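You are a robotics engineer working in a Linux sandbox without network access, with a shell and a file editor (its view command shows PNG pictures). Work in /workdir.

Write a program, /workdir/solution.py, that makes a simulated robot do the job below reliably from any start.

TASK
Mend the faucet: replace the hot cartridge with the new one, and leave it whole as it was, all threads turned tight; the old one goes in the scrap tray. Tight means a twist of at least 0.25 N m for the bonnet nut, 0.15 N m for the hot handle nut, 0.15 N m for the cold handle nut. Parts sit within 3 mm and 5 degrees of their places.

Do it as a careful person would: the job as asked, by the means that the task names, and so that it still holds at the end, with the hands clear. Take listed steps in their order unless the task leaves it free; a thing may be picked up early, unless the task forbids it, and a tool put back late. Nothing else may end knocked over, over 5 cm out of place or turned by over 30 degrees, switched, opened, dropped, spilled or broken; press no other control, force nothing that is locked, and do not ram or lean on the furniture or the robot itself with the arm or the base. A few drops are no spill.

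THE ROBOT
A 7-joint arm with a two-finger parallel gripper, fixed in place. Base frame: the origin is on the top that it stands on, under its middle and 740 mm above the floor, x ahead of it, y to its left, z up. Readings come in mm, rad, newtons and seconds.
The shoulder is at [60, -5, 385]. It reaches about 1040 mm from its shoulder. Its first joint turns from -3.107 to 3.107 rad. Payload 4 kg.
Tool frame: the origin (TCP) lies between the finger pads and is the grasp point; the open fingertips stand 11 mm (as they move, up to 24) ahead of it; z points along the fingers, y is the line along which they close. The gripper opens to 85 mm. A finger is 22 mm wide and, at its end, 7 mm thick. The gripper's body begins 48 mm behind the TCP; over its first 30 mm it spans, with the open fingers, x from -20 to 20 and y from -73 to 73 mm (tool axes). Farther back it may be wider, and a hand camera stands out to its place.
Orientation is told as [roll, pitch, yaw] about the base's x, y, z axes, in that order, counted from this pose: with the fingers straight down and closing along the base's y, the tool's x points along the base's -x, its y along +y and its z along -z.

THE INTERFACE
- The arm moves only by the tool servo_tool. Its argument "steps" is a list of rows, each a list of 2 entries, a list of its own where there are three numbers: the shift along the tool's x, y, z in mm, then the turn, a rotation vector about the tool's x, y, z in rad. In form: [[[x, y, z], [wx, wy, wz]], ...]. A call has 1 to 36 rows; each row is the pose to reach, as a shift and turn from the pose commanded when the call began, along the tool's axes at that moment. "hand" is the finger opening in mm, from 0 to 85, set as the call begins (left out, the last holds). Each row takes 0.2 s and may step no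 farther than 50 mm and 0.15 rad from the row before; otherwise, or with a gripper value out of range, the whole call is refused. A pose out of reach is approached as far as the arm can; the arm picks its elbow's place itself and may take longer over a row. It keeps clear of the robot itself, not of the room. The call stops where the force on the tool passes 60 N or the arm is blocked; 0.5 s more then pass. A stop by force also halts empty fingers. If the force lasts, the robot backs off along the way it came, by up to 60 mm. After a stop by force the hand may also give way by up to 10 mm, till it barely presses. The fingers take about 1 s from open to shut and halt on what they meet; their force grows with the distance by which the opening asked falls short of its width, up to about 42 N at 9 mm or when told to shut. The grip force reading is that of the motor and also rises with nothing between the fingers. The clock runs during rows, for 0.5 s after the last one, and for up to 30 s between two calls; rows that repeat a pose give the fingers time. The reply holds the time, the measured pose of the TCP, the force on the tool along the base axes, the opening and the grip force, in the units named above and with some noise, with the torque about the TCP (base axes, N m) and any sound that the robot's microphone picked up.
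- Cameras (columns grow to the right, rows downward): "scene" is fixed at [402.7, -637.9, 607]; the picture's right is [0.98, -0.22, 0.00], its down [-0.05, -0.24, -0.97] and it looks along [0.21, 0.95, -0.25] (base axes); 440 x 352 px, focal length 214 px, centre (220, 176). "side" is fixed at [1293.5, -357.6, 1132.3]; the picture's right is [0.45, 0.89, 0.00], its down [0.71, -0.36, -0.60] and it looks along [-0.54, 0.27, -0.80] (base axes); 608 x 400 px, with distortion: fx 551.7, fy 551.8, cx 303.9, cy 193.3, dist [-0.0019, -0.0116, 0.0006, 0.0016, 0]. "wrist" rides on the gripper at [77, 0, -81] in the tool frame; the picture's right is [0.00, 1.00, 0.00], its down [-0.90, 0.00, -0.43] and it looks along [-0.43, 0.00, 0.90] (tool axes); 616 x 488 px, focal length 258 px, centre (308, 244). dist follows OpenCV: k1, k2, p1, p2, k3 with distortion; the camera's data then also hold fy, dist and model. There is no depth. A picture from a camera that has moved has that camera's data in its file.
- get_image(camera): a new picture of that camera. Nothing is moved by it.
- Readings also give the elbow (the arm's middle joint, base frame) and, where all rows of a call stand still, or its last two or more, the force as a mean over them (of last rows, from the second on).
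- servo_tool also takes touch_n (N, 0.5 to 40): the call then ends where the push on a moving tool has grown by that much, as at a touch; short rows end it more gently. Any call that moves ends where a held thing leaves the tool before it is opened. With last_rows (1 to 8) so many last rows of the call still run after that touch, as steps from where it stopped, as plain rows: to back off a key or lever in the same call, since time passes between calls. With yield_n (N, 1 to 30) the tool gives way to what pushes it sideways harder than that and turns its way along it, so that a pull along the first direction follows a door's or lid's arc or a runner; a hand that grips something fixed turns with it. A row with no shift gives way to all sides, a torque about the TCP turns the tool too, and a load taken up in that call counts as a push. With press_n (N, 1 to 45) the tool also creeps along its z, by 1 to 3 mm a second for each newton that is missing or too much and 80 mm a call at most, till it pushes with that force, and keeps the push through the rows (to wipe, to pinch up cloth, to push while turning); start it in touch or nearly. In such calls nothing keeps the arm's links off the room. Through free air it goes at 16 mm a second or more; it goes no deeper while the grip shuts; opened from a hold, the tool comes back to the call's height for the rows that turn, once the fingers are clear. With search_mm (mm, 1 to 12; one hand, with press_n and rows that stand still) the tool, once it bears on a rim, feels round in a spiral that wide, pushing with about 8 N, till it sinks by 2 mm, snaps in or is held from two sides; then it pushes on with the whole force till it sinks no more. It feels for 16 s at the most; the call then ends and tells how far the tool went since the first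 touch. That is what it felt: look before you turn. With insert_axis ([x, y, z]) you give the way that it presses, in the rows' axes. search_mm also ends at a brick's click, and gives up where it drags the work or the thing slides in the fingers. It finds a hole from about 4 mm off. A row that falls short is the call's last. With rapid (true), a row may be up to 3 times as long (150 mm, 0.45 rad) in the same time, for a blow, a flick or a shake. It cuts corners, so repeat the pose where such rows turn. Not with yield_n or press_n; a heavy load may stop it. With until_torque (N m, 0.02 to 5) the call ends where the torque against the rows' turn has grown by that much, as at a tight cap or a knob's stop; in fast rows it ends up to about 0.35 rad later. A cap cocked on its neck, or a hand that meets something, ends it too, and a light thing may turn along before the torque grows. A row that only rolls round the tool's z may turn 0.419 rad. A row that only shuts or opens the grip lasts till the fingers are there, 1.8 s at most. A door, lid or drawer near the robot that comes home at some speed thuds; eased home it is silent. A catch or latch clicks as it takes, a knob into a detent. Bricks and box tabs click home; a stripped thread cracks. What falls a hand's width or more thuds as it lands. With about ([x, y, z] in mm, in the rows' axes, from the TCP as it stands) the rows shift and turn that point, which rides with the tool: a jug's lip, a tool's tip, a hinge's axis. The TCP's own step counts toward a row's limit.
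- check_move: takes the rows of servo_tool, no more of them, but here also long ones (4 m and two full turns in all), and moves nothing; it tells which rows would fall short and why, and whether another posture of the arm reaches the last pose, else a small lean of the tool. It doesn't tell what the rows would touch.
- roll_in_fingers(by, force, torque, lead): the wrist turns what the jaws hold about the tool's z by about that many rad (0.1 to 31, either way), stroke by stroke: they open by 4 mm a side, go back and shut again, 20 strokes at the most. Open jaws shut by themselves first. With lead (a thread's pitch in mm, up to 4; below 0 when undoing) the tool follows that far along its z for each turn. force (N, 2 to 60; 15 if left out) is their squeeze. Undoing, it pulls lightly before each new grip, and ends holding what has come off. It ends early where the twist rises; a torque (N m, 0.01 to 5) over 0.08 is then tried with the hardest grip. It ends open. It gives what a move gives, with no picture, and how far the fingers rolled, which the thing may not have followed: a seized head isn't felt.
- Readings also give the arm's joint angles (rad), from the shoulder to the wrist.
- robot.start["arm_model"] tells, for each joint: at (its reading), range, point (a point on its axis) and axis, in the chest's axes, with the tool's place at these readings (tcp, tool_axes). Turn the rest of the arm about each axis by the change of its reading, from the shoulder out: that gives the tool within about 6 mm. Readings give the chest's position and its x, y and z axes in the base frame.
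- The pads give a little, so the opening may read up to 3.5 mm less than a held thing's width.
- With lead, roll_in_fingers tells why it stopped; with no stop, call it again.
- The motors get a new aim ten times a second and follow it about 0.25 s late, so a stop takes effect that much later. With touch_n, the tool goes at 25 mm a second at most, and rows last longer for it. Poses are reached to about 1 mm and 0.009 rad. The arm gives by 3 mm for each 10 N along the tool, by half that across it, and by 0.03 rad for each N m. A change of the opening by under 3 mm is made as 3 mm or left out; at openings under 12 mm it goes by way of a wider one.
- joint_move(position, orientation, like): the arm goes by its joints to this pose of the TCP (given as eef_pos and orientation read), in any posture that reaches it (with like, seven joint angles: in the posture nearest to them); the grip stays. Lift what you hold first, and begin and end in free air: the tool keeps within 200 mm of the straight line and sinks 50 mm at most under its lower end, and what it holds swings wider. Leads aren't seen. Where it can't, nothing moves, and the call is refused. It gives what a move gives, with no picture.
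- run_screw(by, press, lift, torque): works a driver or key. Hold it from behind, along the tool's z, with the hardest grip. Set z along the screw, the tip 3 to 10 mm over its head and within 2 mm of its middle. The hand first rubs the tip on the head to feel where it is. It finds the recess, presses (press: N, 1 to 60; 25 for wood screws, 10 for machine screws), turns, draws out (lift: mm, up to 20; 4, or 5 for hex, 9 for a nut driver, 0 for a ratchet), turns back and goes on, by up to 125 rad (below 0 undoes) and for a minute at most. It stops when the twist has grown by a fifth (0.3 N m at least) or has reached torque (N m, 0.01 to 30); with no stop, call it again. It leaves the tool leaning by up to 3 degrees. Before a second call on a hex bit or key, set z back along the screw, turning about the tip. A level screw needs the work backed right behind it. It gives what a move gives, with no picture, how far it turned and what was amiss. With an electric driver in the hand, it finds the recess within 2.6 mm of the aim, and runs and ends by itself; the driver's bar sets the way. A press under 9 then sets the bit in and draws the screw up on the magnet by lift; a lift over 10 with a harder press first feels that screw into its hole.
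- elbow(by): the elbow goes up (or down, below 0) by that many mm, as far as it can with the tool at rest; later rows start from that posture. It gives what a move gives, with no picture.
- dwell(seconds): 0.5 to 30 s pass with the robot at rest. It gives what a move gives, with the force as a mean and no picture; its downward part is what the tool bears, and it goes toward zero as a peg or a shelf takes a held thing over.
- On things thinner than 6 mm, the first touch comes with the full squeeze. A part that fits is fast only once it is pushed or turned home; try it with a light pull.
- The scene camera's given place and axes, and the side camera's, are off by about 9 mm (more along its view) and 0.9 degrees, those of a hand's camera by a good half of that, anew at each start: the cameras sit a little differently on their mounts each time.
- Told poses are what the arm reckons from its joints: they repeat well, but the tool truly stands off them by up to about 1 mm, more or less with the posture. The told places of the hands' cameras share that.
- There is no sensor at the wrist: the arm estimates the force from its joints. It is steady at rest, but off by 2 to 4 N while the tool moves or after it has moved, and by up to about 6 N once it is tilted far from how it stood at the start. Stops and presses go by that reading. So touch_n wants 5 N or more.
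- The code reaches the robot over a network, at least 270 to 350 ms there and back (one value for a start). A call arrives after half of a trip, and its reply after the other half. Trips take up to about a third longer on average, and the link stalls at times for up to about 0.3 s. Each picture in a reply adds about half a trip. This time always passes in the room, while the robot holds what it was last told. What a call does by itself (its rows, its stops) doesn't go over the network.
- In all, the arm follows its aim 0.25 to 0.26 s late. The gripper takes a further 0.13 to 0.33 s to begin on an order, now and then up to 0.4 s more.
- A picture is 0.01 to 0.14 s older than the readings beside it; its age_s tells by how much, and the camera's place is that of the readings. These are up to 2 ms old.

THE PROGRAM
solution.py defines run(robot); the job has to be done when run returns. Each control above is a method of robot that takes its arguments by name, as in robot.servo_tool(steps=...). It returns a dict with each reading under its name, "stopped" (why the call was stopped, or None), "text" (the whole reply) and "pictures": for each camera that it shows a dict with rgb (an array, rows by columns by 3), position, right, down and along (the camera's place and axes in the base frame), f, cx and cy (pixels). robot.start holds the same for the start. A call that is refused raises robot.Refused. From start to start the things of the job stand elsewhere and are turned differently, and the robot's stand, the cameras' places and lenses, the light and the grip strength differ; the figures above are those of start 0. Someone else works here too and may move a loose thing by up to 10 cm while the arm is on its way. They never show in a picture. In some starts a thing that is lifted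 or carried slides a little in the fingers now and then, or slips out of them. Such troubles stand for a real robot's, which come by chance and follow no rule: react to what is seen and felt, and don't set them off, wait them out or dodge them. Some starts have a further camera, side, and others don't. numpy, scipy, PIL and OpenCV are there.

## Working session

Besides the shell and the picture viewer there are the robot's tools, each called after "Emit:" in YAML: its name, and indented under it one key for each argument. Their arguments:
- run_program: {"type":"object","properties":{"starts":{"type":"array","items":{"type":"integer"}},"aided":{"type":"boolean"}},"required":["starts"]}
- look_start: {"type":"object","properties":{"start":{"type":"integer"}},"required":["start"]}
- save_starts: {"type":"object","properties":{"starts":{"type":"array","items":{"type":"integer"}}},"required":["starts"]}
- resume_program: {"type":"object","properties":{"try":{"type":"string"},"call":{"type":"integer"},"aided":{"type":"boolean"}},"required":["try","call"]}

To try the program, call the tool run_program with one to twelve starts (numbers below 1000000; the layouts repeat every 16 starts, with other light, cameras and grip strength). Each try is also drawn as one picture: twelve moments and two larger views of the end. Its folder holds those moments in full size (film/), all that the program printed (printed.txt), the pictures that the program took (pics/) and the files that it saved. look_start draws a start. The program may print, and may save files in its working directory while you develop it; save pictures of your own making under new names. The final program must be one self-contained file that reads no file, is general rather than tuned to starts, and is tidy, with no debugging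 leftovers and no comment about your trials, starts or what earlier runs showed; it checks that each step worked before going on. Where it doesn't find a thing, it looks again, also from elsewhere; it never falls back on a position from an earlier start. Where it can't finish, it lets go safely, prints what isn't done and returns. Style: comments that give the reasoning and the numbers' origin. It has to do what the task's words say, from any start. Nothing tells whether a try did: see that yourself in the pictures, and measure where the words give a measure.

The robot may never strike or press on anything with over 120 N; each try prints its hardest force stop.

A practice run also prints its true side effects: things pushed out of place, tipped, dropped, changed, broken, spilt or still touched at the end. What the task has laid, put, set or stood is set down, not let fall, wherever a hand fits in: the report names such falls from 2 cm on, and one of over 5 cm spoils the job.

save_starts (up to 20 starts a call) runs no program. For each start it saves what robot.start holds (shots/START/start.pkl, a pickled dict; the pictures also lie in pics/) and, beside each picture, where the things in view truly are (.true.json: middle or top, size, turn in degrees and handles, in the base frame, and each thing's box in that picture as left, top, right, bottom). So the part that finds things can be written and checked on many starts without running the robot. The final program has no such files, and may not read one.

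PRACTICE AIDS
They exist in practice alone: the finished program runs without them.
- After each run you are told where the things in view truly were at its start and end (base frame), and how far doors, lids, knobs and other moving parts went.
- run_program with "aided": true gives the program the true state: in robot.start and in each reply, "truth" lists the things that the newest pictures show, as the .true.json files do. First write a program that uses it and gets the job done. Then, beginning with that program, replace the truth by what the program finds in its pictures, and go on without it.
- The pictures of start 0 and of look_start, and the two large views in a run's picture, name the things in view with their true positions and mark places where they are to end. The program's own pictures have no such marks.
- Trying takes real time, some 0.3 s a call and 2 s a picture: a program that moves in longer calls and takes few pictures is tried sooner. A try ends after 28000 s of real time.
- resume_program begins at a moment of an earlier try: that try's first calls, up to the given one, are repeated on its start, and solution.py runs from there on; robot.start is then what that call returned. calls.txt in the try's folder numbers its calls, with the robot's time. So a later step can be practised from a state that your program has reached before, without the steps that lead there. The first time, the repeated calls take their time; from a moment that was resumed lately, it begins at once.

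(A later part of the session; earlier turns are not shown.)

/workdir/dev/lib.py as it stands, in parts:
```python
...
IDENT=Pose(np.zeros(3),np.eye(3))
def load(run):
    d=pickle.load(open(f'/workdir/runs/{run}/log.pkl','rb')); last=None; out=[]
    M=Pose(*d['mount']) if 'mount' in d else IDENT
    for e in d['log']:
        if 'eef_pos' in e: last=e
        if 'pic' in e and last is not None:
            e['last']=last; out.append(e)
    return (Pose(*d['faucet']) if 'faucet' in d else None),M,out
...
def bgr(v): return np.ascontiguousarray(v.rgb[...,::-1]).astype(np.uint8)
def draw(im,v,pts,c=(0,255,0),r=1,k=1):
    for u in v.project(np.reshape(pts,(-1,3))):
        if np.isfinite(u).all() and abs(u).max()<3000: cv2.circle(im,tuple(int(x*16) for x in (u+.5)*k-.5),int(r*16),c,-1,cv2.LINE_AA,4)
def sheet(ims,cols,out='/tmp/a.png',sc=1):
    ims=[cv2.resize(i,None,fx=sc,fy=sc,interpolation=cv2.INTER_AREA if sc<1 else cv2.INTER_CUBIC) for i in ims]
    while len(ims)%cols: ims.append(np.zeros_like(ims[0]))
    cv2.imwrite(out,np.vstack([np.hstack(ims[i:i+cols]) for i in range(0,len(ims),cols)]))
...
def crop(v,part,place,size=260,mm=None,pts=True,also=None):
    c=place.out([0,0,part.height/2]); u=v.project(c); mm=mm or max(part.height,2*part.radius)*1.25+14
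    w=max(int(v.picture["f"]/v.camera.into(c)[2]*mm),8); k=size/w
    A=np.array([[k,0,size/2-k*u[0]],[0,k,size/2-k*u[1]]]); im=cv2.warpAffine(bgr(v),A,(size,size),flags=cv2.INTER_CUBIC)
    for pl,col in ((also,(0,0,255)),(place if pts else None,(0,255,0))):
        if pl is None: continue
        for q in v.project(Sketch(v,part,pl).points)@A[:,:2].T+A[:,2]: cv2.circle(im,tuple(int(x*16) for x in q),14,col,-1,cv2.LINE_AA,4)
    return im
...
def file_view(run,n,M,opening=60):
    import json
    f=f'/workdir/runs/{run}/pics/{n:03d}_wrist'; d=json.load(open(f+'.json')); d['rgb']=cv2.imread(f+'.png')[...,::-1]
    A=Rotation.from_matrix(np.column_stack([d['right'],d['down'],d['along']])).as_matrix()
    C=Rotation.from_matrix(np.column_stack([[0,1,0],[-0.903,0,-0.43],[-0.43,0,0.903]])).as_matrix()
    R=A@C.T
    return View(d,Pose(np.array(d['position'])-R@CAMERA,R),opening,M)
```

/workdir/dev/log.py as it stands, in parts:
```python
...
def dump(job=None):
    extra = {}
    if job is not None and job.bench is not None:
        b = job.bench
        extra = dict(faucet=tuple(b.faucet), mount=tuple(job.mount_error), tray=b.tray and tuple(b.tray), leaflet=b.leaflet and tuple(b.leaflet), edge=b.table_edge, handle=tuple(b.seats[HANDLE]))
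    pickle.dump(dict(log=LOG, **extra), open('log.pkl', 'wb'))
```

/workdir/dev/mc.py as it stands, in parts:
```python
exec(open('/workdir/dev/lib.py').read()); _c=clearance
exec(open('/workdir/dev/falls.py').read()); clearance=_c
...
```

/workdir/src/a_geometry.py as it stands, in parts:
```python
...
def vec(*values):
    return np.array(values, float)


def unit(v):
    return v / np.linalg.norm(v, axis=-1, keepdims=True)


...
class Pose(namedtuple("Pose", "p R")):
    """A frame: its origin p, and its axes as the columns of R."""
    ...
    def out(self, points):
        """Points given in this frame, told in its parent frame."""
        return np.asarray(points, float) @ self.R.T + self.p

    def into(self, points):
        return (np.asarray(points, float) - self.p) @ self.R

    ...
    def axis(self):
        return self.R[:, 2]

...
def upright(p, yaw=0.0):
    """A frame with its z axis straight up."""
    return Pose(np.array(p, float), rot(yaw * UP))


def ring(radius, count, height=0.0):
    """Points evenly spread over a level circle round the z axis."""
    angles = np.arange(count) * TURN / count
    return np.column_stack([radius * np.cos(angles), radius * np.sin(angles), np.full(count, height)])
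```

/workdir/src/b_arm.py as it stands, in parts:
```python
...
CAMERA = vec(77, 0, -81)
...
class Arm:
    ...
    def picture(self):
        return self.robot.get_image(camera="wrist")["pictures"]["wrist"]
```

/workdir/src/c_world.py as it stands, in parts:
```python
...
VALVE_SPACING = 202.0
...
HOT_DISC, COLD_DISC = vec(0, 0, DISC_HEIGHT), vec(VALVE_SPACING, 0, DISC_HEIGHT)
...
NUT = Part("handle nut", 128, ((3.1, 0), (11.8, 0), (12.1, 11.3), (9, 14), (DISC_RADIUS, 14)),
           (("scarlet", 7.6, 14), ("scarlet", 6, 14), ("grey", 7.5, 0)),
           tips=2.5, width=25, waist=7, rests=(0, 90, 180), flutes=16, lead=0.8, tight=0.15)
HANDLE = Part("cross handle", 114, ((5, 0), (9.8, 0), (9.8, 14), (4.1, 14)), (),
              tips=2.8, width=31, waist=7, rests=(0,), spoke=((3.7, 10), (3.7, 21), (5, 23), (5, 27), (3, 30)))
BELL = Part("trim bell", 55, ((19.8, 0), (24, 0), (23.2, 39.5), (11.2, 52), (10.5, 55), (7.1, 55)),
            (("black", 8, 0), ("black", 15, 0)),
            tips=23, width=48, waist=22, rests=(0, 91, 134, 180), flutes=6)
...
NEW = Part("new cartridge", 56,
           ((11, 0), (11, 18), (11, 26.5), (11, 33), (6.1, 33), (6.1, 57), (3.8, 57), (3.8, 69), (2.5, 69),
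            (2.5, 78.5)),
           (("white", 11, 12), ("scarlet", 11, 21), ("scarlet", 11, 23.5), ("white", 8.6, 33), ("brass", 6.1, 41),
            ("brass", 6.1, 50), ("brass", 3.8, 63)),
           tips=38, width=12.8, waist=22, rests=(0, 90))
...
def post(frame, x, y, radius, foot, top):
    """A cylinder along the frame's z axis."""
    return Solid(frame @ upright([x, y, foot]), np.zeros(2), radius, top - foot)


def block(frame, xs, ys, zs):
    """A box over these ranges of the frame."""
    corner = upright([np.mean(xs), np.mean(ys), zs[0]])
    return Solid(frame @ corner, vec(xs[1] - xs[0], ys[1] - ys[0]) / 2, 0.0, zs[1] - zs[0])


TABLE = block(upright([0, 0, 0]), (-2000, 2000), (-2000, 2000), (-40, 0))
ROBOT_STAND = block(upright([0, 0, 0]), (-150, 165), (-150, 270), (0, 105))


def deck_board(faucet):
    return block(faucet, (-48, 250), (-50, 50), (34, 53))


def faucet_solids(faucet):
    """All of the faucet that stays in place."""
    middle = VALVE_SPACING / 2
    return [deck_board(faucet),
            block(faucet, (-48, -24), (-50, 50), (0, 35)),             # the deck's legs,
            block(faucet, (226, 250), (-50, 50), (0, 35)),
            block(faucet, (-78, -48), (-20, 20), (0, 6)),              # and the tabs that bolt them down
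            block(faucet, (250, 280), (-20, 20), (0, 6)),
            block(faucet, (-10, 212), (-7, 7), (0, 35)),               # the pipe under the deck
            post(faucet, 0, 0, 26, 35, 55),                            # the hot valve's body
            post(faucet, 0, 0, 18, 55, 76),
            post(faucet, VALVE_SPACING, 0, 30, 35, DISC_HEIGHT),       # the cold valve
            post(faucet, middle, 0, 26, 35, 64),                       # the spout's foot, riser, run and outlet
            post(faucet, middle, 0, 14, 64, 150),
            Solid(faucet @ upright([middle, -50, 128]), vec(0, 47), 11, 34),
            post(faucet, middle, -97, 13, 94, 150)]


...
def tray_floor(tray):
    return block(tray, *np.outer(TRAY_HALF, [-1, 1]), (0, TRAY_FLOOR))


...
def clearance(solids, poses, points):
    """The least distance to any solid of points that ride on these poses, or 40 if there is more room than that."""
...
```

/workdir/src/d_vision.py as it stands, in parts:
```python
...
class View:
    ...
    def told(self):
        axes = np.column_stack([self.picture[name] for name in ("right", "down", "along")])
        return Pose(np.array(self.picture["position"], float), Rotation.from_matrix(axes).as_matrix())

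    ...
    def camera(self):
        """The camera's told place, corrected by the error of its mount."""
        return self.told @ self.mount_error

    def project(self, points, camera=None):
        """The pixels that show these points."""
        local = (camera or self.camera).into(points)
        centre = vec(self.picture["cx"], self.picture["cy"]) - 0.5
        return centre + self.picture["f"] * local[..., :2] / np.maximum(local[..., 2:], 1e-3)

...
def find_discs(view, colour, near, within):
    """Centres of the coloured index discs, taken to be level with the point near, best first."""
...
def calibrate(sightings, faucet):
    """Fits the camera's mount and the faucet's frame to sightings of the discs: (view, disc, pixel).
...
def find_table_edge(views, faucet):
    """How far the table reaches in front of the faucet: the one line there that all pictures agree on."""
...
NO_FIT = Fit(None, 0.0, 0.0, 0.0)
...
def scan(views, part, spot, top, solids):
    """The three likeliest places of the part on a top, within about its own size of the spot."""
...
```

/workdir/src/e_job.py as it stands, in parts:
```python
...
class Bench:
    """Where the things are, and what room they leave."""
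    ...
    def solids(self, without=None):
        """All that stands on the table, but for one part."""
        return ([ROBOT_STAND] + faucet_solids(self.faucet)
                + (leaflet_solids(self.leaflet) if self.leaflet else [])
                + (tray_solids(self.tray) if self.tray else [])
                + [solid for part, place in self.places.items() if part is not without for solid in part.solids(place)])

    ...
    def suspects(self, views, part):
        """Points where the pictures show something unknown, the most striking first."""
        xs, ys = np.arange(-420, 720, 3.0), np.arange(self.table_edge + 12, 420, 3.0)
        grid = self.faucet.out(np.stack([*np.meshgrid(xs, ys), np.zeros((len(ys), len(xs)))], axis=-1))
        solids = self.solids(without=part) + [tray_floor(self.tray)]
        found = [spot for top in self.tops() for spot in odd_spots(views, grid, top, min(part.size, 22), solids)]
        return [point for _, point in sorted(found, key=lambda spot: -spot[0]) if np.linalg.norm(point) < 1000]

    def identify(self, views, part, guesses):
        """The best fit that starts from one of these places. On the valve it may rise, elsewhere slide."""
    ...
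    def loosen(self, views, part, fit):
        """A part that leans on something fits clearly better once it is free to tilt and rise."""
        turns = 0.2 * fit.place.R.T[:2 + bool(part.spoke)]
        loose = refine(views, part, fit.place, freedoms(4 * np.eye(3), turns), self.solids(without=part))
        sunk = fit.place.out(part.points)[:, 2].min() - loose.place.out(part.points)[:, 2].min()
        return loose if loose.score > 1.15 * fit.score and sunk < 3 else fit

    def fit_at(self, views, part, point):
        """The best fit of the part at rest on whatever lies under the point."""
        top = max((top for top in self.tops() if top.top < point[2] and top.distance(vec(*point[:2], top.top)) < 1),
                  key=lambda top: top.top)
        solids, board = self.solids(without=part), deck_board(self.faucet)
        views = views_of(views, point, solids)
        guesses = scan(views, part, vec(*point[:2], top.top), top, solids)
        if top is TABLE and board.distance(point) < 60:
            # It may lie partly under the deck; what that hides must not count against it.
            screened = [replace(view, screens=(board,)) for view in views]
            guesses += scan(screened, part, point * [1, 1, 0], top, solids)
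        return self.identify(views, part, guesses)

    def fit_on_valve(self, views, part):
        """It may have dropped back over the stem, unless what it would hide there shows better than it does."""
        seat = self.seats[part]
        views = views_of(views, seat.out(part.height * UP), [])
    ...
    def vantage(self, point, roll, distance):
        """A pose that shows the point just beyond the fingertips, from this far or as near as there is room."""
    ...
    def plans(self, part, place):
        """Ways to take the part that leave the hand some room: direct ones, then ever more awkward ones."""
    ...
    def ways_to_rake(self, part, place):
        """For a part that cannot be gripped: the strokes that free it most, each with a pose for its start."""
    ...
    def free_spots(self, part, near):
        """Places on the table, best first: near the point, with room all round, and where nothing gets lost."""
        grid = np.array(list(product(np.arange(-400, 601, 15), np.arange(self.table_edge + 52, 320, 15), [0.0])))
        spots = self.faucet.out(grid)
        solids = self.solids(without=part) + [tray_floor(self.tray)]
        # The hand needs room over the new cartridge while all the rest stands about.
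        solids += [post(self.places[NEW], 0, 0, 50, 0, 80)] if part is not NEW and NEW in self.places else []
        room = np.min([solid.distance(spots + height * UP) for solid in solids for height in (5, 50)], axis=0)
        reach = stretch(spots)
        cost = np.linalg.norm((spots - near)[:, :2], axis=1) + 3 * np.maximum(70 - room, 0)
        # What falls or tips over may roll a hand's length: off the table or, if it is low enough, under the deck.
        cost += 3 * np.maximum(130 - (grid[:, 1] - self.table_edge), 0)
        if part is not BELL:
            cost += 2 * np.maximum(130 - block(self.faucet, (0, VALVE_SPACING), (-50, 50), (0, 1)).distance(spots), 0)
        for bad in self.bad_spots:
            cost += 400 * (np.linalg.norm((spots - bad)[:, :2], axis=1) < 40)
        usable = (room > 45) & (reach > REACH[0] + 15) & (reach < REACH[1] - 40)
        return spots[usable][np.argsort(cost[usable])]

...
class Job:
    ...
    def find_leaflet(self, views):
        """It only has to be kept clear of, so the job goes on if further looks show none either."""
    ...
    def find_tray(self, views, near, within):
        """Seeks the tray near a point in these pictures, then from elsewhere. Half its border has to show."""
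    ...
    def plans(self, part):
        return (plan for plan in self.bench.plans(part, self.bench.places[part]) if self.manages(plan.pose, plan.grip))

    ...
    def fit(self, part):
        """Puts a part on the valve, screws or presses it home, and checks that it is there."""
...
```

View /tmp/s.png

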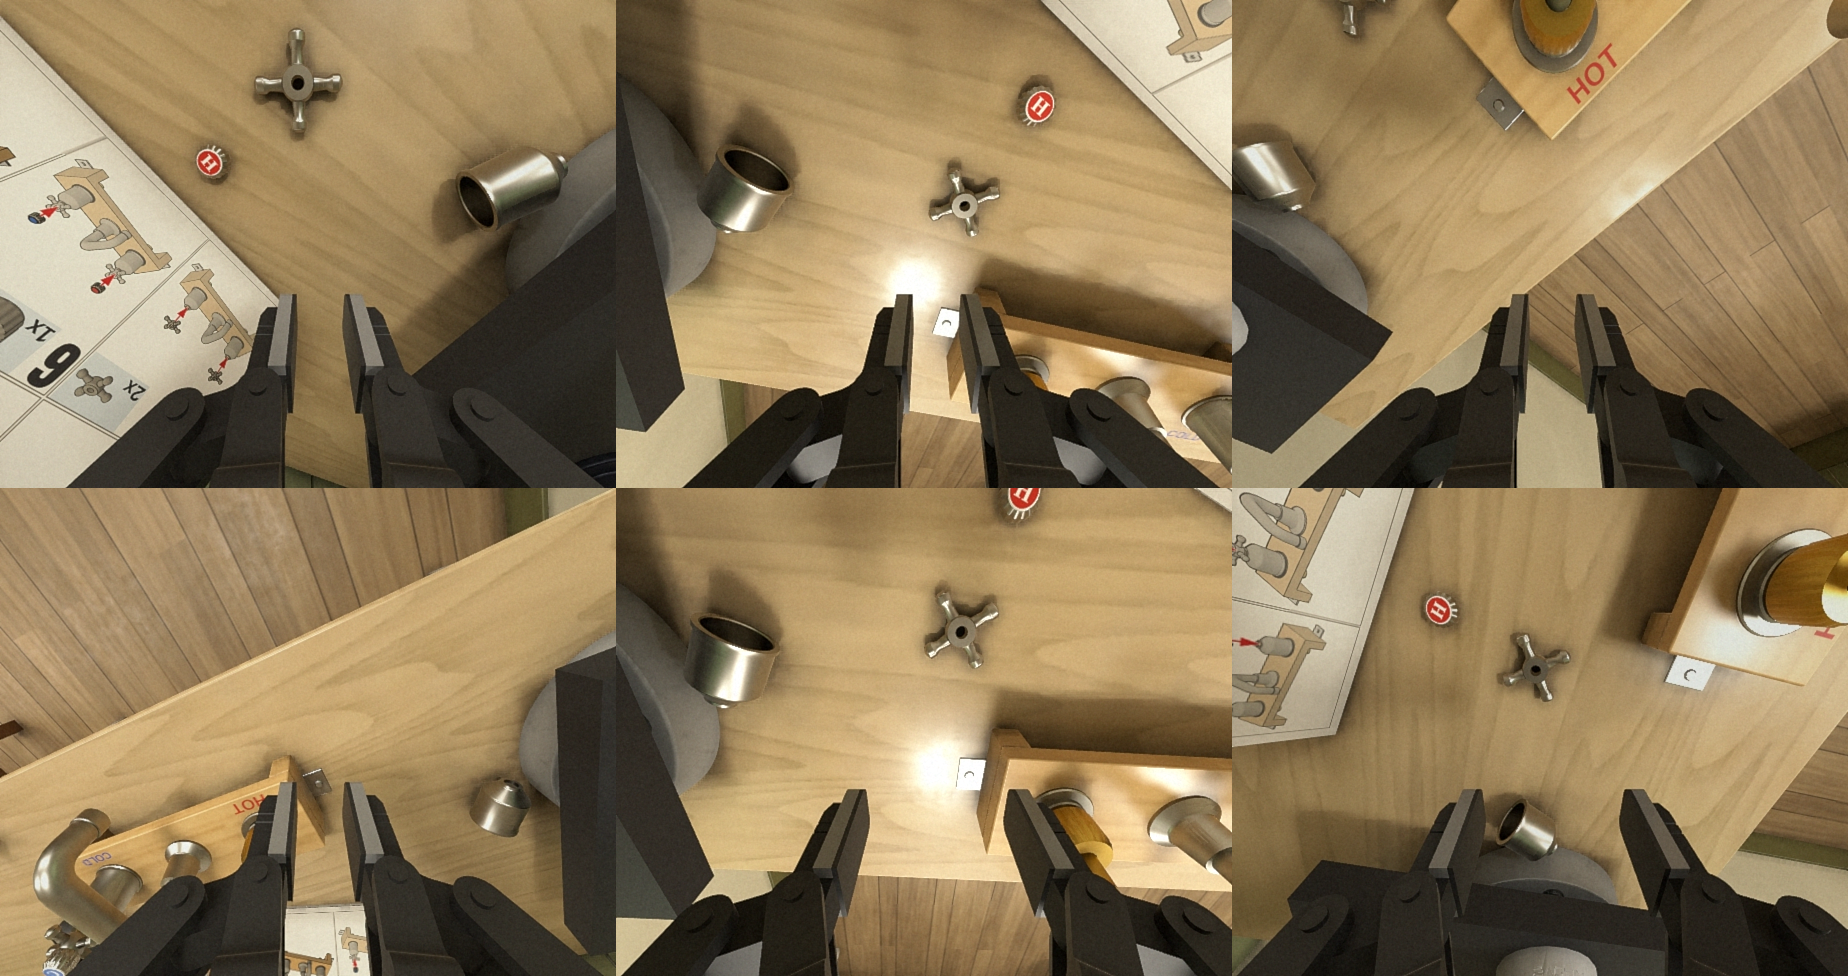

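```bash
cd /workdir && cat >> dev/lib.py <<'E'
def pic_numbers(run): return sorted(int(os.path.basename(f).split('_')[0]) for f in glob.glob(f'/workdir/runs/{run}/pics/*wrist.png'))
def recalibrate(run,guess,count=16):
    S=[]
    for n in pic_numbers(run)[1:count]:
        v=file_view(run,n,IDENT,85)
        for disc,colour in ((HOT_DISC,v.red),(COLD_DISC,v.blue)):
            for c in find_discs(v,colour,guess.out(disc),40)[:1]: S.append((v,disc,v.project(c)))
    return calibrate(S,guess)
E
cat > /tmp/st.py <<'E'
exec(open('/workdir/dev/lib.py').read())
run='054_start5006'
M,F,miss=recalibrate(run,upright([399,-60,0]));print(M.p,F.p,miss)
pickle.dump((tuple(M),tuple(F)),open('/tmp/cal5006.pkl','wb'))
ims=[]
for n in pic_numbers(run):
    v=file_view(run,n,M)
    P=np.array([[100,-100,80],[100,200,80],[0,0,80.]])
    u=v.project(P); ok=((u>0)&(u<[616,400])).all(1)&(v.camera.into(P)[:,2]>0)
    if ok.sum()>=2 or (ok.sum() and n<30):
        im=bgr(v); cv2.putText(im,str(n),(5,20),0,.7,(0,0,255),2); ims.append(im); print(n,ok)
sheet(ims[:12],3,'/tmp/s.png')
E
python3 /tmp/st.py
```

```text
[-4.4934361  -4.04354345 17.32219525] [399.52742758 -60.27778977   0.        ] 0.11461074958225481
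10 [ True  True  True]
13 [ True False  True]
15 [False  True False]
```

View /tmp/s.png

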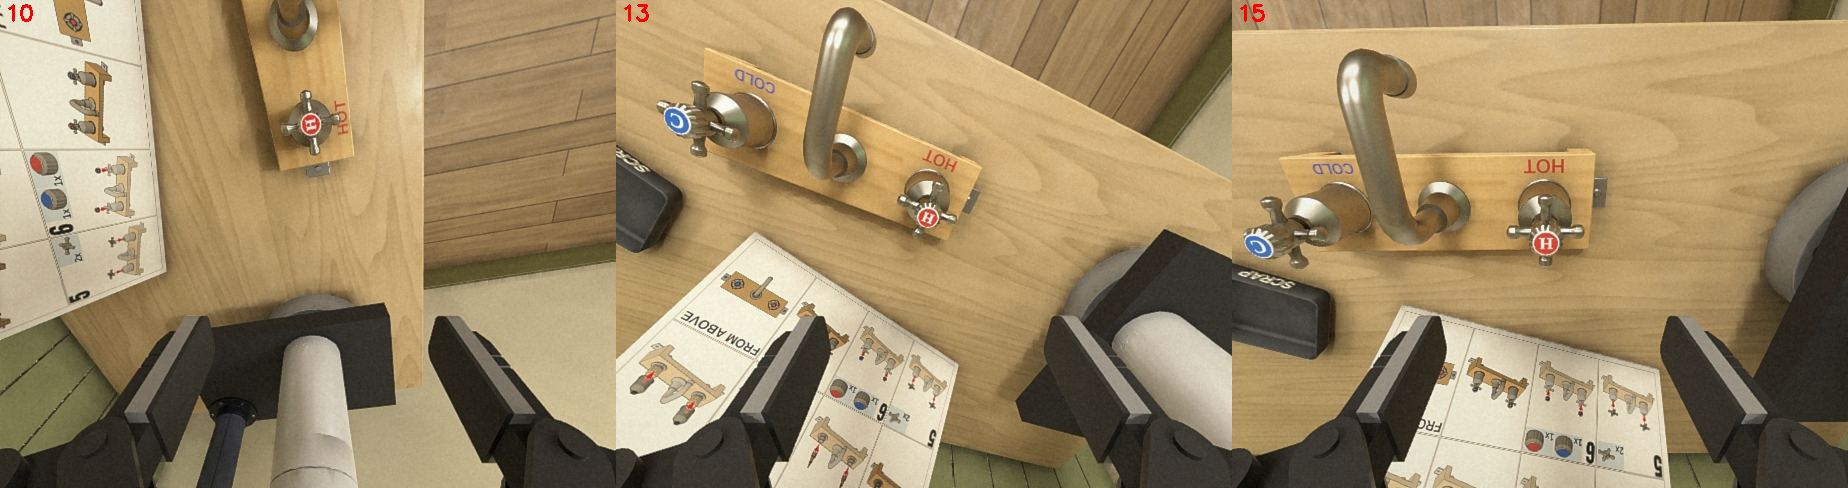

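```bash
cd /workdir && cat > /tmp/st2.py <<'E'
exec(open('/workdir/dev/lib.py').read())
run='054_start5006'
M,F=[Pose(*x) for x in pickle.load(open('/tmp/cal5006.pkl','rb'))]
def tri(obs):
    vs=[(file_view(run,n,M),np.array(u,float)) for n,u in obs]
    r=optimize.least_squares(lambda p:np.concatenate([v.project(p)-u for v,u in vs]),[100,0,50]); return r.x.round(1),r.fun.round(1)
print('front right low',tri([(10,(385,302)),(13,(550,230)),(219,(161,332)),(223,(556,182)),(172,(69,389)),(450,(98,388))]))
print('front right top',tri([(10,(390,316)),(219,(143,360)),(223,(601,194)),(172,(31,432))]))
print('front left low',tri([(13,(400,397)),(452,(93,372))]))
print('front left top',tri([(13,(414,417)),(452,(57,410))]))
# flange rim on the table
for n,us in ((223,[(519,260),(535,195),(580,160),(530,305)]),(450,[(104,245),(85,300),(30,130)]),(15,[(532,250),(560,185)]),(168,[(505,270),(600,133)])):
    v=file_view(run,n,M)
    for u in us:
        d=v.camera.R@np.r_[(np.array(u)-[307.5,243.5])/v.picture['f'],1]
        print(n,[ (lambda p:round(np.hypot(*p[:2]),1))(v.camera.p+d*(z-v.camera.p[2])/d[2]) for z in (0,10,15)])
E
python3 /tmp/st2.py
```

```text
front right low (array([ 121.3, -130.3,   67.9]), array([-1.4,  0. , -1.8, -1.7, -0.7,  0.1, -0.5, -0.7, -0.8,  0.2, -0.5,
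        0.7]))
front right top (array([ 122.4, -130.5,  101.2]), array([-0.4, -0.5, -1.8,  0.2, -0.6, -1.1,  0.3,  0.5]))
front left low (array([116.7, 215.4,  63.7]), array([ 0.2,  1.9,  0.6, -0.6]))
front left top (array([ 81.9, 238.1,  79.5]), array([-0.3,  3.4,  1.1, -0.8]))
223 [np.float64(109.3), np.float64(116.8), np.float64(120.8)]
223 [np.float64(122.0), np.float64(131.2), np.float64(135.8)]
223 [np.float64(113.8), np.float64(122.2), np.float64(126.5)]
223 [np.float64(118.2), np.float64(118.7), np.float64(119.4)]
450 [np.float64(110.5), np.float64(117.6), np.float64(121.2)]
450 [np.float64(117.2), np.float64(117.3), np.float64(117.9)]
450 [np.float64(100.6), np.float64(109.0), np.float64(113.3)]
15 [np.float64(111.2), np.float64(120.0), np.float64(124.5)]
15 [np.float64(126.1), np.float64(135.6), np.float64(140.3)]
168 [np.float64(109.7), np.float64(116.6), np.float64(120.2)]
168 [np.float64(112.4), np.float64(119.6), np.float64(123.3)]
```

```bash
cd /workdir && cat > /tmp/st3.py <<'E'
exec(open('/workdir/dev/lib.py').read())
def boxlines(xs,ys,zs):
    C=np.array(list(product(xs,ys,zs)),float); out=[]
    for a in C:
        for b in C:
            if (a!=b).sum()==1 and tuple(a)<tuple(b): out.append(np.linspace(a,b,int(np.linalg.norm(a-b)/6)+2))
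    return np.vstack(out)
ims=[]
for run,g,ns in (('054_start5006',upright([399,-60,0]),(10,13,168,223,450,452)),('054_start5003',upright([325,310,0],np.pi/4),None),('054_start5012',upright([679,-312,0],.75*np.pi),None),('054_start5002',upright([299,-10,0]),None)):
    M,F,miss=recalibrate(run,g)
    if ns is None:
        sc=[]
        for n in pic_numbers(run):
            v=file_view(run,n,M); P=np.array([[120,-130,80],[120,215,80],[120,0,0.],[0,0,100]])
            u=v.project(P); sc.append(((((u>0)&(u<[616,380])).all(1)&(v.camera.into(P)[:,2]>0)).sum(),n))
        ns=[n for s,n in sorted(sc)[::-1][:2]]
    for n in ns:
        v=file_view(run,n,M); im=np.clip(bgr(v)*1.4,0,255).astype(np.uint8)
        draw(im,v,boxlines((-120,121),(-130,215),(66,100))); draw(im,v,ring(116,90,0),(0,0,255)); draw(im,v,ring(116,90,12),(0,0,255));draw(im,v,ring(85,90,12),(255,0,0))
        cv2.putText(im,run[9:]+' '+str(n),(5,20),0,.7,(0,0,255),2); ims.append(im)
sheet(ims,3,'/tmp/s.png')
E
python3 /tmp/st3.py
```

```text
(no output)
```

View /tmp/s.png

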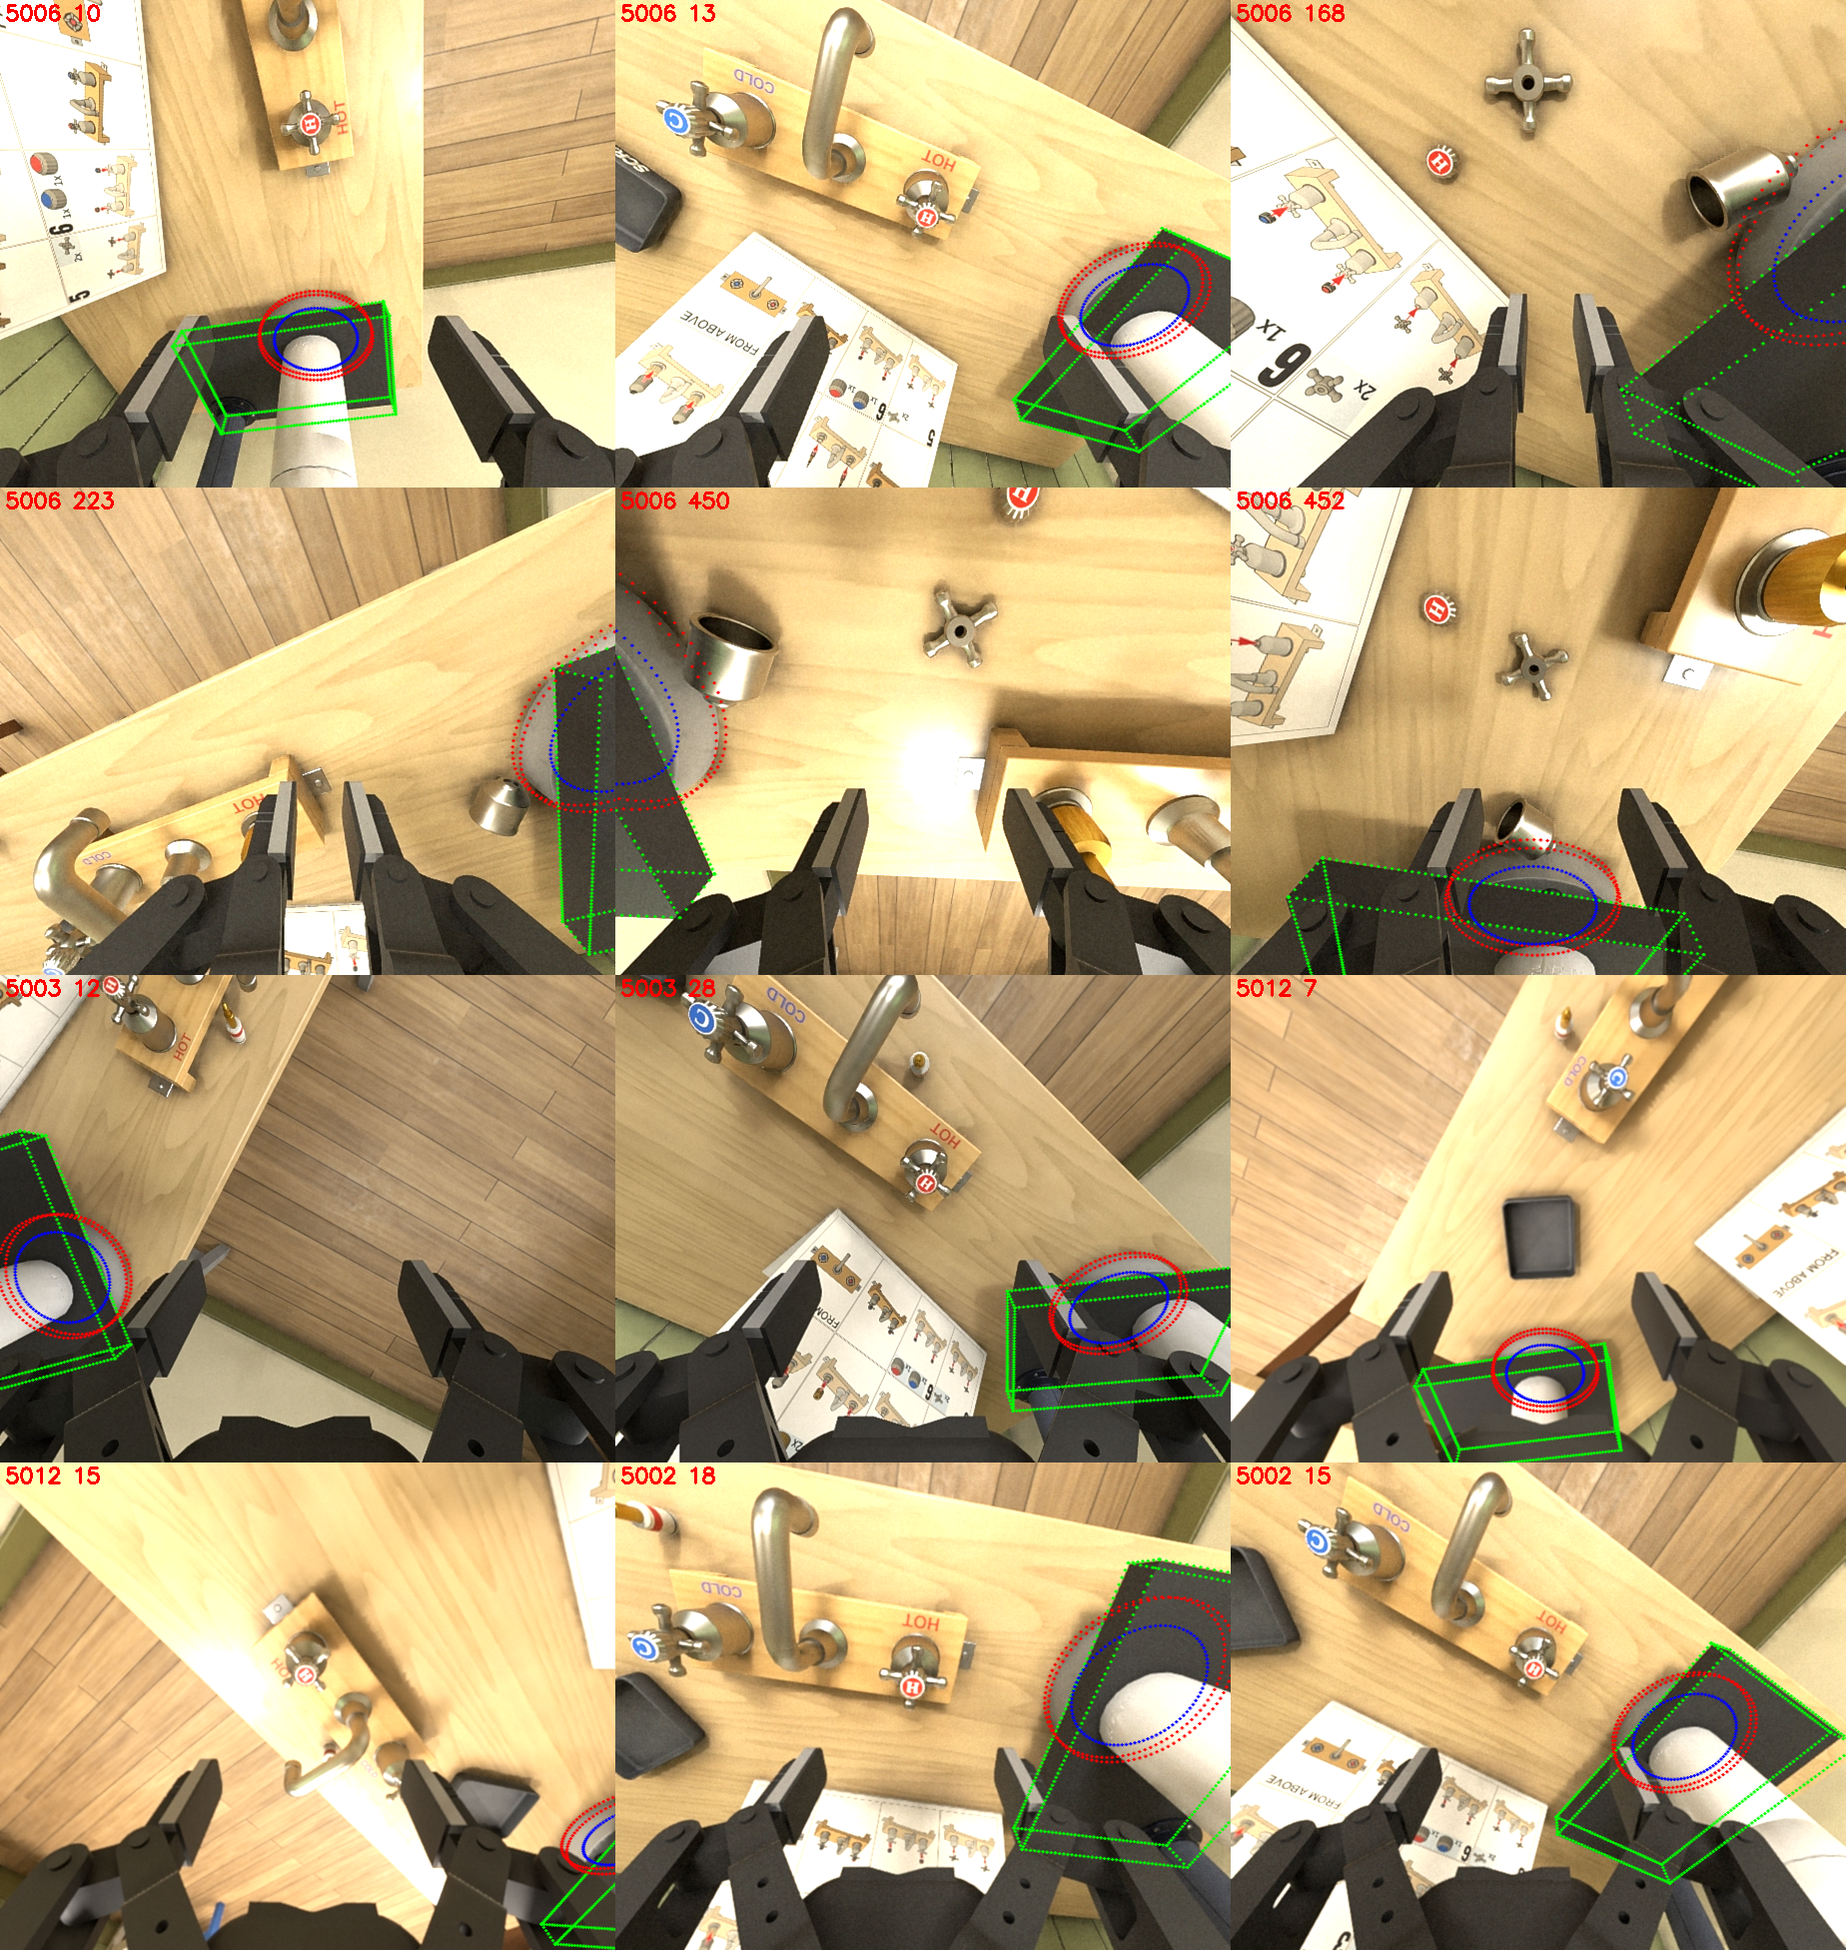

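```bash
cd /workdir && cp -r src dev/src_v7_is_v4 && cat > /tmp/t1.py <<'E'
exec(open('/workdir/dev/lib.py').read())
run='054_start5006'
M,F=[Pose(*x) for x in pickle.load(open('/tmp/cal5006.pkl','rb'))]
ns=pic_numbers(run); print(ns[:14])
ov=[file_view(run,n,M,85) for n in ns[2:5]]
b=Bench(F); b.table_edge=find_table_edge(ov,F); b.leaflet,_=find_leaflet(ov,F); b.tray,_=find_tray(ov,F.out([150,50,0]),450)
print(b.table_edge,b.leaflet.p,b.tray.p)
pickle.dump((b.table_edge,tuple(b.leaflet),tuple(b.tray)),open('/tmp/b5006.pkl','wb'))
del b.places[BELL]; b.places[NUT]=upright([339,147,0]); b.places[HANDLE]=upright([312,68,0],np.radians(35))
def show(t,f): print(t,None if f.place is None else (f.place.out(BELL.middle).round(1),f.place.axis.round(2)),round(f.score),round(f.agreement,2),round(f.shown,2))
for group in ((161,163,165),(168,170,172),(227,229,231),(233,235,238)):
    vs=[file_view(run,n,M,20) for n in group]
    S=b.suspects(vs,BELL)[:5]; print(group)
    for p in S: show('  '+str(p.round()),b.fit_at(vs,BELL,p))
E
python3 /tmp/t1.py
```

```text
[0, 1, 5, 8, 10, 13, 15, 18, 20, 23, 25, 28, 30, 33]
-159.0 [410.27766031 168.73407127   0.        ] [790.47280546 101.88577923   0.        ]
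(161, 163, 165)
  [ 796. -162.   22.] (array([ 781.4, -169.6,   23.5]), array([-0.6 , -0.8 , -0.02])) 99 0.5 0.42
  [ 337. -207.   22.] (array([ 334.2, -222.6,   26.7]), array([ 0.71, -0.09, -0.69])) 26 0.21 1.0
  [ 295. -207.   22.] (array([ 285.7, -228.3,   23.5]), array([ 0.16,  0.99, -0.02])) 42 0.21 1.0
  [ 427. -207.   22.] (array([ 418.7, -226.2,   26.7]), array([-0.11,  0.71, -0.69])) 28 0.18 0.8
  [402. -12.  75.] (array([399.5, -39.3,  80.4]), array([ 0.23,  0.97, -0.02])) 50 0.19 0.78
(168, 170, 172)
  [177.  59.  22.] (array([160.9,  41.3,  26.7]), array([ 0.66,  0.28, -0.69])) 84 0.24 0.52
  [ 217. -186.   22.] (array([ 214.9, -220.2,   26.7]), array([-0.51,  0.5 , -0.69])) 39 0.18 1.0
  [582.   3.  22.] (array([582.9, -18.8,  23.5]), array([ 0.3 ,  0.95, -0.02])) 62 0.33 0.56
  [351. -12.  75.] (array([374.5, -20.4,  76.5]), array([ 1.  , -0.03, -0.02])) 136 0.43 0.76
  [351.  12.  22.] (array([373.2,  10.2,  23.5]), array([-0.99, -0.1 , -0.02])) 110 0.24 0.93
(227, 229, 231)
  [613. -96.  75.] (array([638.4, -91.8,  76.5]), array([-0.13, -0.99, -0.02])) -20 0.13 0.79
  [ 793. -153.   22.] (array([ 798. , -143.8,   23.5]), array([-0.83, -0.56, -0.02])) -47 0.12 0.78
  [ 430. -207.   22.] (array([ 428.6, -229.5,   26.7]), array([ 0.61, -0.38, -0.69])) 62 0.37 0.36
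  [ 529. -207.   22.] (array([ 520.8, -229.8,   23.5]), array([-0.02,  1.  , -0.02])) 41 0.19 0.74
  [ 640. -207.   22.] (array([ 654.2, -223.9,   23.5]), array([-0.01,  1.  , -0.02])) 5 0.15 0.84
(233, 235, 238)
  [610. -99.  75.] (array([619.7, -89.4,  76.5]), array([ 1.  ,  0.03, -0.02])) -35 0.12 0.8
  [ 790. -153.   22.] (array([ 795.1, -140.8,   23.5]), array([-0.56, -0.83, -0.02])) -16 0.13 0.78
  [ 439. -102.   75.] (array([451. , -84.6,  76.5]), array([ 0.06,  1.  , -0.02])) 31 0.28 0.58
  [517. -36.  75.] (array([515.5, -62.4,  79.7]), array([ 0.26, -0.67, -0.69])) 17 0.19 0.87
  [381. 111.  22.] (array([364.9, 123.5,  23.5]), array([ 0.92, -0.39, -0.02])) 24 0.2 0.67
```

```bash
cd /workdir && cat > /tmp/h5006.py <<'E'
exec(open('/workdir/dev/lib.py').read())
run='054_start5006'
M,F=[Pose(*x) for x in pickle.load(open('/tmp/cal5006.pkl','rb'))]
b=Bench(F); e,l,t=pickle.load(open('/tmp/b5006.pkl','rb')); b.table_edge=e; b.leaflet=Pose(*l); b.tray=Pose(*t)
del b.places[BELL]; b.places[NUT]=upright([339,147,0]); b.places[HANDLE]=upright([312,68,0],np.radians(35)); b.places[NEW]=upright([789,-155,0])
def show(t,f): print(t,None if f.place is None else (f.place.out(BELL.middle).round(1),f.place.axis.round(2)),round(f.score),round(f.agreement,2),round(f.shown,2), None if f.place is None else round(clearance(b.solids(BELL),[f.place],BELL.points),1))
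def aim(vs):
    A=[];B=[]
    for v in vs:
        d=unit(v.tool.R@vec(-0.3,0,0.95)); P=np.eye(3)-np.outer(d,d); A.append(P);B.append(P@v.told.p)
    return np.linalg.solve(sum(A),sum(B))
E
cat > /tmp/t2.py <<'E'
exec(open('/tmp/h5006.py').read())
for group in ((233,235,238),(436,439,441)):
    vs=[file_view(run,n,M,20 if n<300 else 60) for n in group]
    p=aim(vs); print(group,p.round())
    f=b.fit_at(vs,BELL,p); show('fit',f); show('loose',b.loosen(vs,BELL,f))
    if group[0]==233: sheet([crop(v,BELL,f.place,400,160) for v in vs],3,'/tmp/s.png')
E
python3 /tmp/t2.py
```

```text
(233, 235, 238) [ 644. -117.   24.]
fit (array([623.1, -86.6,  23.5]), array([-1.  ,  0.02, -0.02])) 150 0.46 0.36 -9.7
loose (array([623.4, -86.7,  28.8]), array([-1.  ,  0.01, -0.02])) 197 0.43 0.48 -10.0
(436, 439, 441) [623. -87.  27.]
fit None 0 0.0 0.0 NoneTraceback (most recent call last):
  File "/tmp/t2.py", line 5, in <module>
    f=b.fit_at(vs,BELL,p); show('fit',f); show('loose',b.loosen(vs,BELL,f))
                                                       ~~~~~~~~^^^^^^^^^^^
  File "/workdir/src/e_job.py", line 107, in loosen
    turns = 0.2 * fit.place.R.T[:2 + bool(part.spoke)]
                  ^^^^^^^^^^^
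AttributeError: 'NoneType' object has no attribute 'R'
```

View /tmp/s.png

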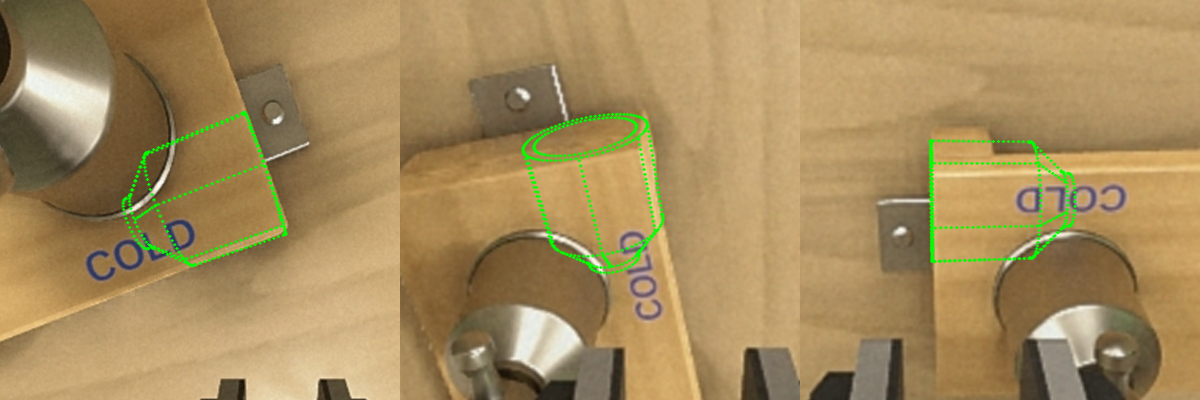

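```bash
cd /workdir && python3 - <<'E'
import re
p='src/c_world.py'; s=open(p).read()
s=s.replace('''TABLE = block(upright([0, 0, 0]), (-2000, 2000), (-2000, 2000), (-40, 0))
ROBOT_STAND = block(upright([0, 0, 0]), (-150, 165), (-150, 270), (0, 105))
''','''BASE = upright([0, 0, 0])
TABLE = block(BASE, (-2000, 2000), (-2000, 2000), (-40, 0))
ROBOT_STAND = [post(BASE, 0, 0, 114, 0, 13),                           # its flange,
               post(BASE, 0, 0, 86, 13, 66),                           # column,
               block(BASE, (-105, 123), (-132, 217), (65, 102)),       # and plate,
               post(BASE, 0, 0, 65, 102, 300)]                         # and the arm's first link
# Nothing is parked in or next to this, as it could roll under the plate.
STAND_ZONE = block(BASE, (-150, 165), (-150, 270), (0, 105))
''')
s=s.replace('''def faucet_solids(faucet):
    """All of the faucet that stays in place."""
    middle = VALVE_SPACING / 2
    return [deck_board(faucet),
            block(faucet, (-48, -24), (-50, 50), (0, 35)),             # the deck's legs,
            block(faucet, (226, 250), (-50, 50), (0, 35)),
            block(faucet, (-78, -48), (-20, 20), (0, 6)),              # and the tabs that bolt them down
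''','''def deck_solids(faucet):
    """The board and its two legs."""
    return [deck_board(faucet)] + [block(faucet, xs, (-50, 50), (0, 35)) for xs in ((-48, -24), (226, 250))]


def faucet_solids(faucet):
    """All of the faucet that stays in place."""
    middle = VALVE_SPACING / 2
    return [*deck_solids(faucet),
            block(faucet, (-78, -48), (-20, 20), (0, 6)),              # the tabs that bolt the deck down
''')
open(p,'w').write(s)
p='src/e_job.py'; s=open(p).read()
s=s.replace("return ([ROBOT_STAND] + faucet_solids","return (ROBOT_STAND + faucet_solids")
s=s.replace('''            guesses += scan(screened, part, point * [1, 1, 0], top, solids)
        return self.identify(views, part, guesses)
''','''            guesses += scan(screened, part, point * [1, 1, 0], top, solids)
        # A corner of the deck or the stand can match an outline too; such a fit reaches deep into it.
        fits, hard = (self.identify(views, part, [guess]) for guess in guesses), deck_solids(self.faucet) + ROBOT_STAND
        return max((fit for fit in fits if clearance(hard, [fit.place], part.points) > -6),
                   key=lambda fit: fit.score, default=NO_FIT)
''')
s=s.replace('''        spots = self.faucet.out(grid)
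        solids = self.solids(without=part) + [tray_floor(self.tray)]
''','''        spots = self.faucet.out(grid)
        solids = self.solids(without=part) + [tray_floor(self.tray), STAND_ZONE]
''')
open(p,'w').write(s)
E
grep -n "ROBOT_STAND\|upright(\[0, 0, 0\])" src/*.py
cat > /tmp/t3.py <<'E'
exec(open('/tmp/h5006.py').read())
import time
for group in ((161,163,165),(168,170,172),(450,452,454)):
    vs=[file_view(run,n,M,20 if n<300 else 60) for n in group]
    S=b.suspects(vs,BELL)[:5]; print(group)
    fs=[b.fit_at(vs,BELL,p) for p in S]
    for p,f in zip(S,fs): show('  '+str(p.round()),f)
best=max(fs,key=lambda f:f.score)
vs=[file_view(run,n,M,20) for n in (233,235,238)]; show('false',b.fit_at(vs,BELL,aim(vs)))
pl=best.place; b.places[BELL]=pl; print(pl)
pickle.dump(tuple(pl),open('/tmp/bell5006.pkl','wb'))
for roll in (1.4,0,-1.4):
    v=b.vantage(pl.out(BELL.middle),roll,175); print(roll,v and (v.p.round(),v.axis.round(2),(v.into(pl.out(BELL.middle))-CAMERA).round()))
t=time.time()
for p in b.plans(BELL,pl): print('plan',p.pose.p.round(),p.pose.axis.round(2),p.room,p.direct)
for pose,stroke,gain,op in islice(b.ways_to_rake(BELL,pl),6): print('rake',pose.p.round(),pose.axis.round(2),stroke.round(),gain.round(),op)
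print(time.time()-t)
E
python3 /tmp/t3.py
```

```text
src/c_world.py:53:        return [(upright([0, 0, 0]), np.array(self.profile))] + [
src/c_world.py:142:BASE = upright([0, 0, 0])
src/c_world.py:144:ROBOT_STAND = [post(BASE, 0, 0, 114, 0, 13),                           # its flange,
src/e_job.py:64:        return (ROBOT_STAND + faucet_solids(self.faucet)
src/e_job.py:124:        fits, hard = (self.identify(views, part, [guess]) for guess in guesses), deck_solids(self.faucet) + ROBOT_STAND
src/e_job.py:382:        self.mount_error = upright([0, 0, 0])
(161, 163, 165)
  [135.  59.  22.] (array([148.7,  35.1,  23.5]), array([-0.46, -0.89, -0.02])) 444 0.51 1.0 15.0
  [ 337. -207.   22.] (array([ 334.2, -222.6,   26.7]), array([ 0.71, -0.09, -0.69])) 26 0.21 1.0 40.0
  [ 295. -207.   22.] (array([ 285.7, -228.3,   23.5]), array([ 0.16,  0.99, -0.02])) 42 0.21 1.0 40.0
  [ 427. -207.   22.] (array([ 418.7, -226.2,   26.7]), array([-0.11,  0.71, -0.69])) 28 0.18 0.8 40.0
  [402. -12.  75.] (array([399.5, -39.3,  80.4]), array([ 0.23,  0.97, -0.02])) 50 0.19 0.78 -7.6
(168, 170, 172)
  [150.  53.  22.] (array([148.2,  35.5,  23.5]), array([-0.46, -0.89, -0.02])) 571 0.51 0.93 14.6
  [ 124. -190.   22.] (array([ 152.7, -181.3,   26.7]), array([ 0.72,  0.03, -0.69])) 59 0.35 0.58 33.6
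  [ 217. -186.   22.] (array([ 214.9, -220.2,   26.7]), array([-0.51,  0.5 , -0.69])) 39 0.18 1.0 40.0
  [582.   3.  22.] (array([566.9,  -0.7,  27.5]), array([0., 0., 1.])) 33 0.22 0.68 -5.5
  [351. -12.  75.] (array([374.5, -20.4,  76.5]), array([ 1.  , -0.03, -0.02])) 136 0.43 0.76 0.1
(450, 452, 454)
  [141.  56.  22.] (array([148.5,  35.2,  23.5]), array([-0.46, -0.89, -0.02])) 659 0.53 1.0 14.9
  [ 229. -189.   22.] (array([ 215.3, -207.1,   26.7]), array([ 0.72,  0.02, -0.69])) 36 0.2 0.7 40.0
  [ 409. -183.   22.] (array([ 428.9, -159.6,   23.5]), array([ 0.91,  0.42, -0.02])) 130 0.89 0.32 24.8
  [351. -12.  75.] (array([374.9, -29.7,  76.5]), array([ 0.05,  1.  , -0.02])) 3 0.15 0.45 -11.5
  [ 319. -195.   22.] (array([ 300.6, -223.3,   23.5]), array([ 1.  , -0.  , -0.02])) 27 0.19 0.65 40.0
false None 0 0.0 0.0 None
Pose(p=array([161.29057372,  59.56855602,  23.99634468]), R=array([[ 0.0081027 ,  0.88569145, -0.46420363],
       [ 0.01545745, -0.46427434, -0.88555655],
       [-0.9998477 ,  0.        , -0.01745241]]))
1.4 (array([290.,  28., 157.]), array([ 0.,  0., -1.]), array([ -40., -137.,  215.]))
0 (array([267.,  82., 180.]), array([ 0.,  0., -1.]), array([-204.,   -0.,  238.]))
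-1.4 (array([246., 138., 157.]), array([ 0.,  0., -1.]), array([-40., 137., 215.]))
rake [155.  -8.  30.] [-0.56  0.05 -0.83] [ 0. 44.  0.] [ 0. 40.  0.] 0
rake [155.  -8.  30.] [-0.56  0.05 -0.83] [ 0. 24.  0.] [ 0. 20.  0.] 0
rake [155.  42.  69.] [-0.52 -0.23 -0.83] [12. -6. -0.] [ 6. -3. -0.] 0
rake [177.   3.  30.] [-0.56 -0.01 -0.83] [-22.  38.   0.] [-20.  35.   0.] 0
0.22583723068237305
```

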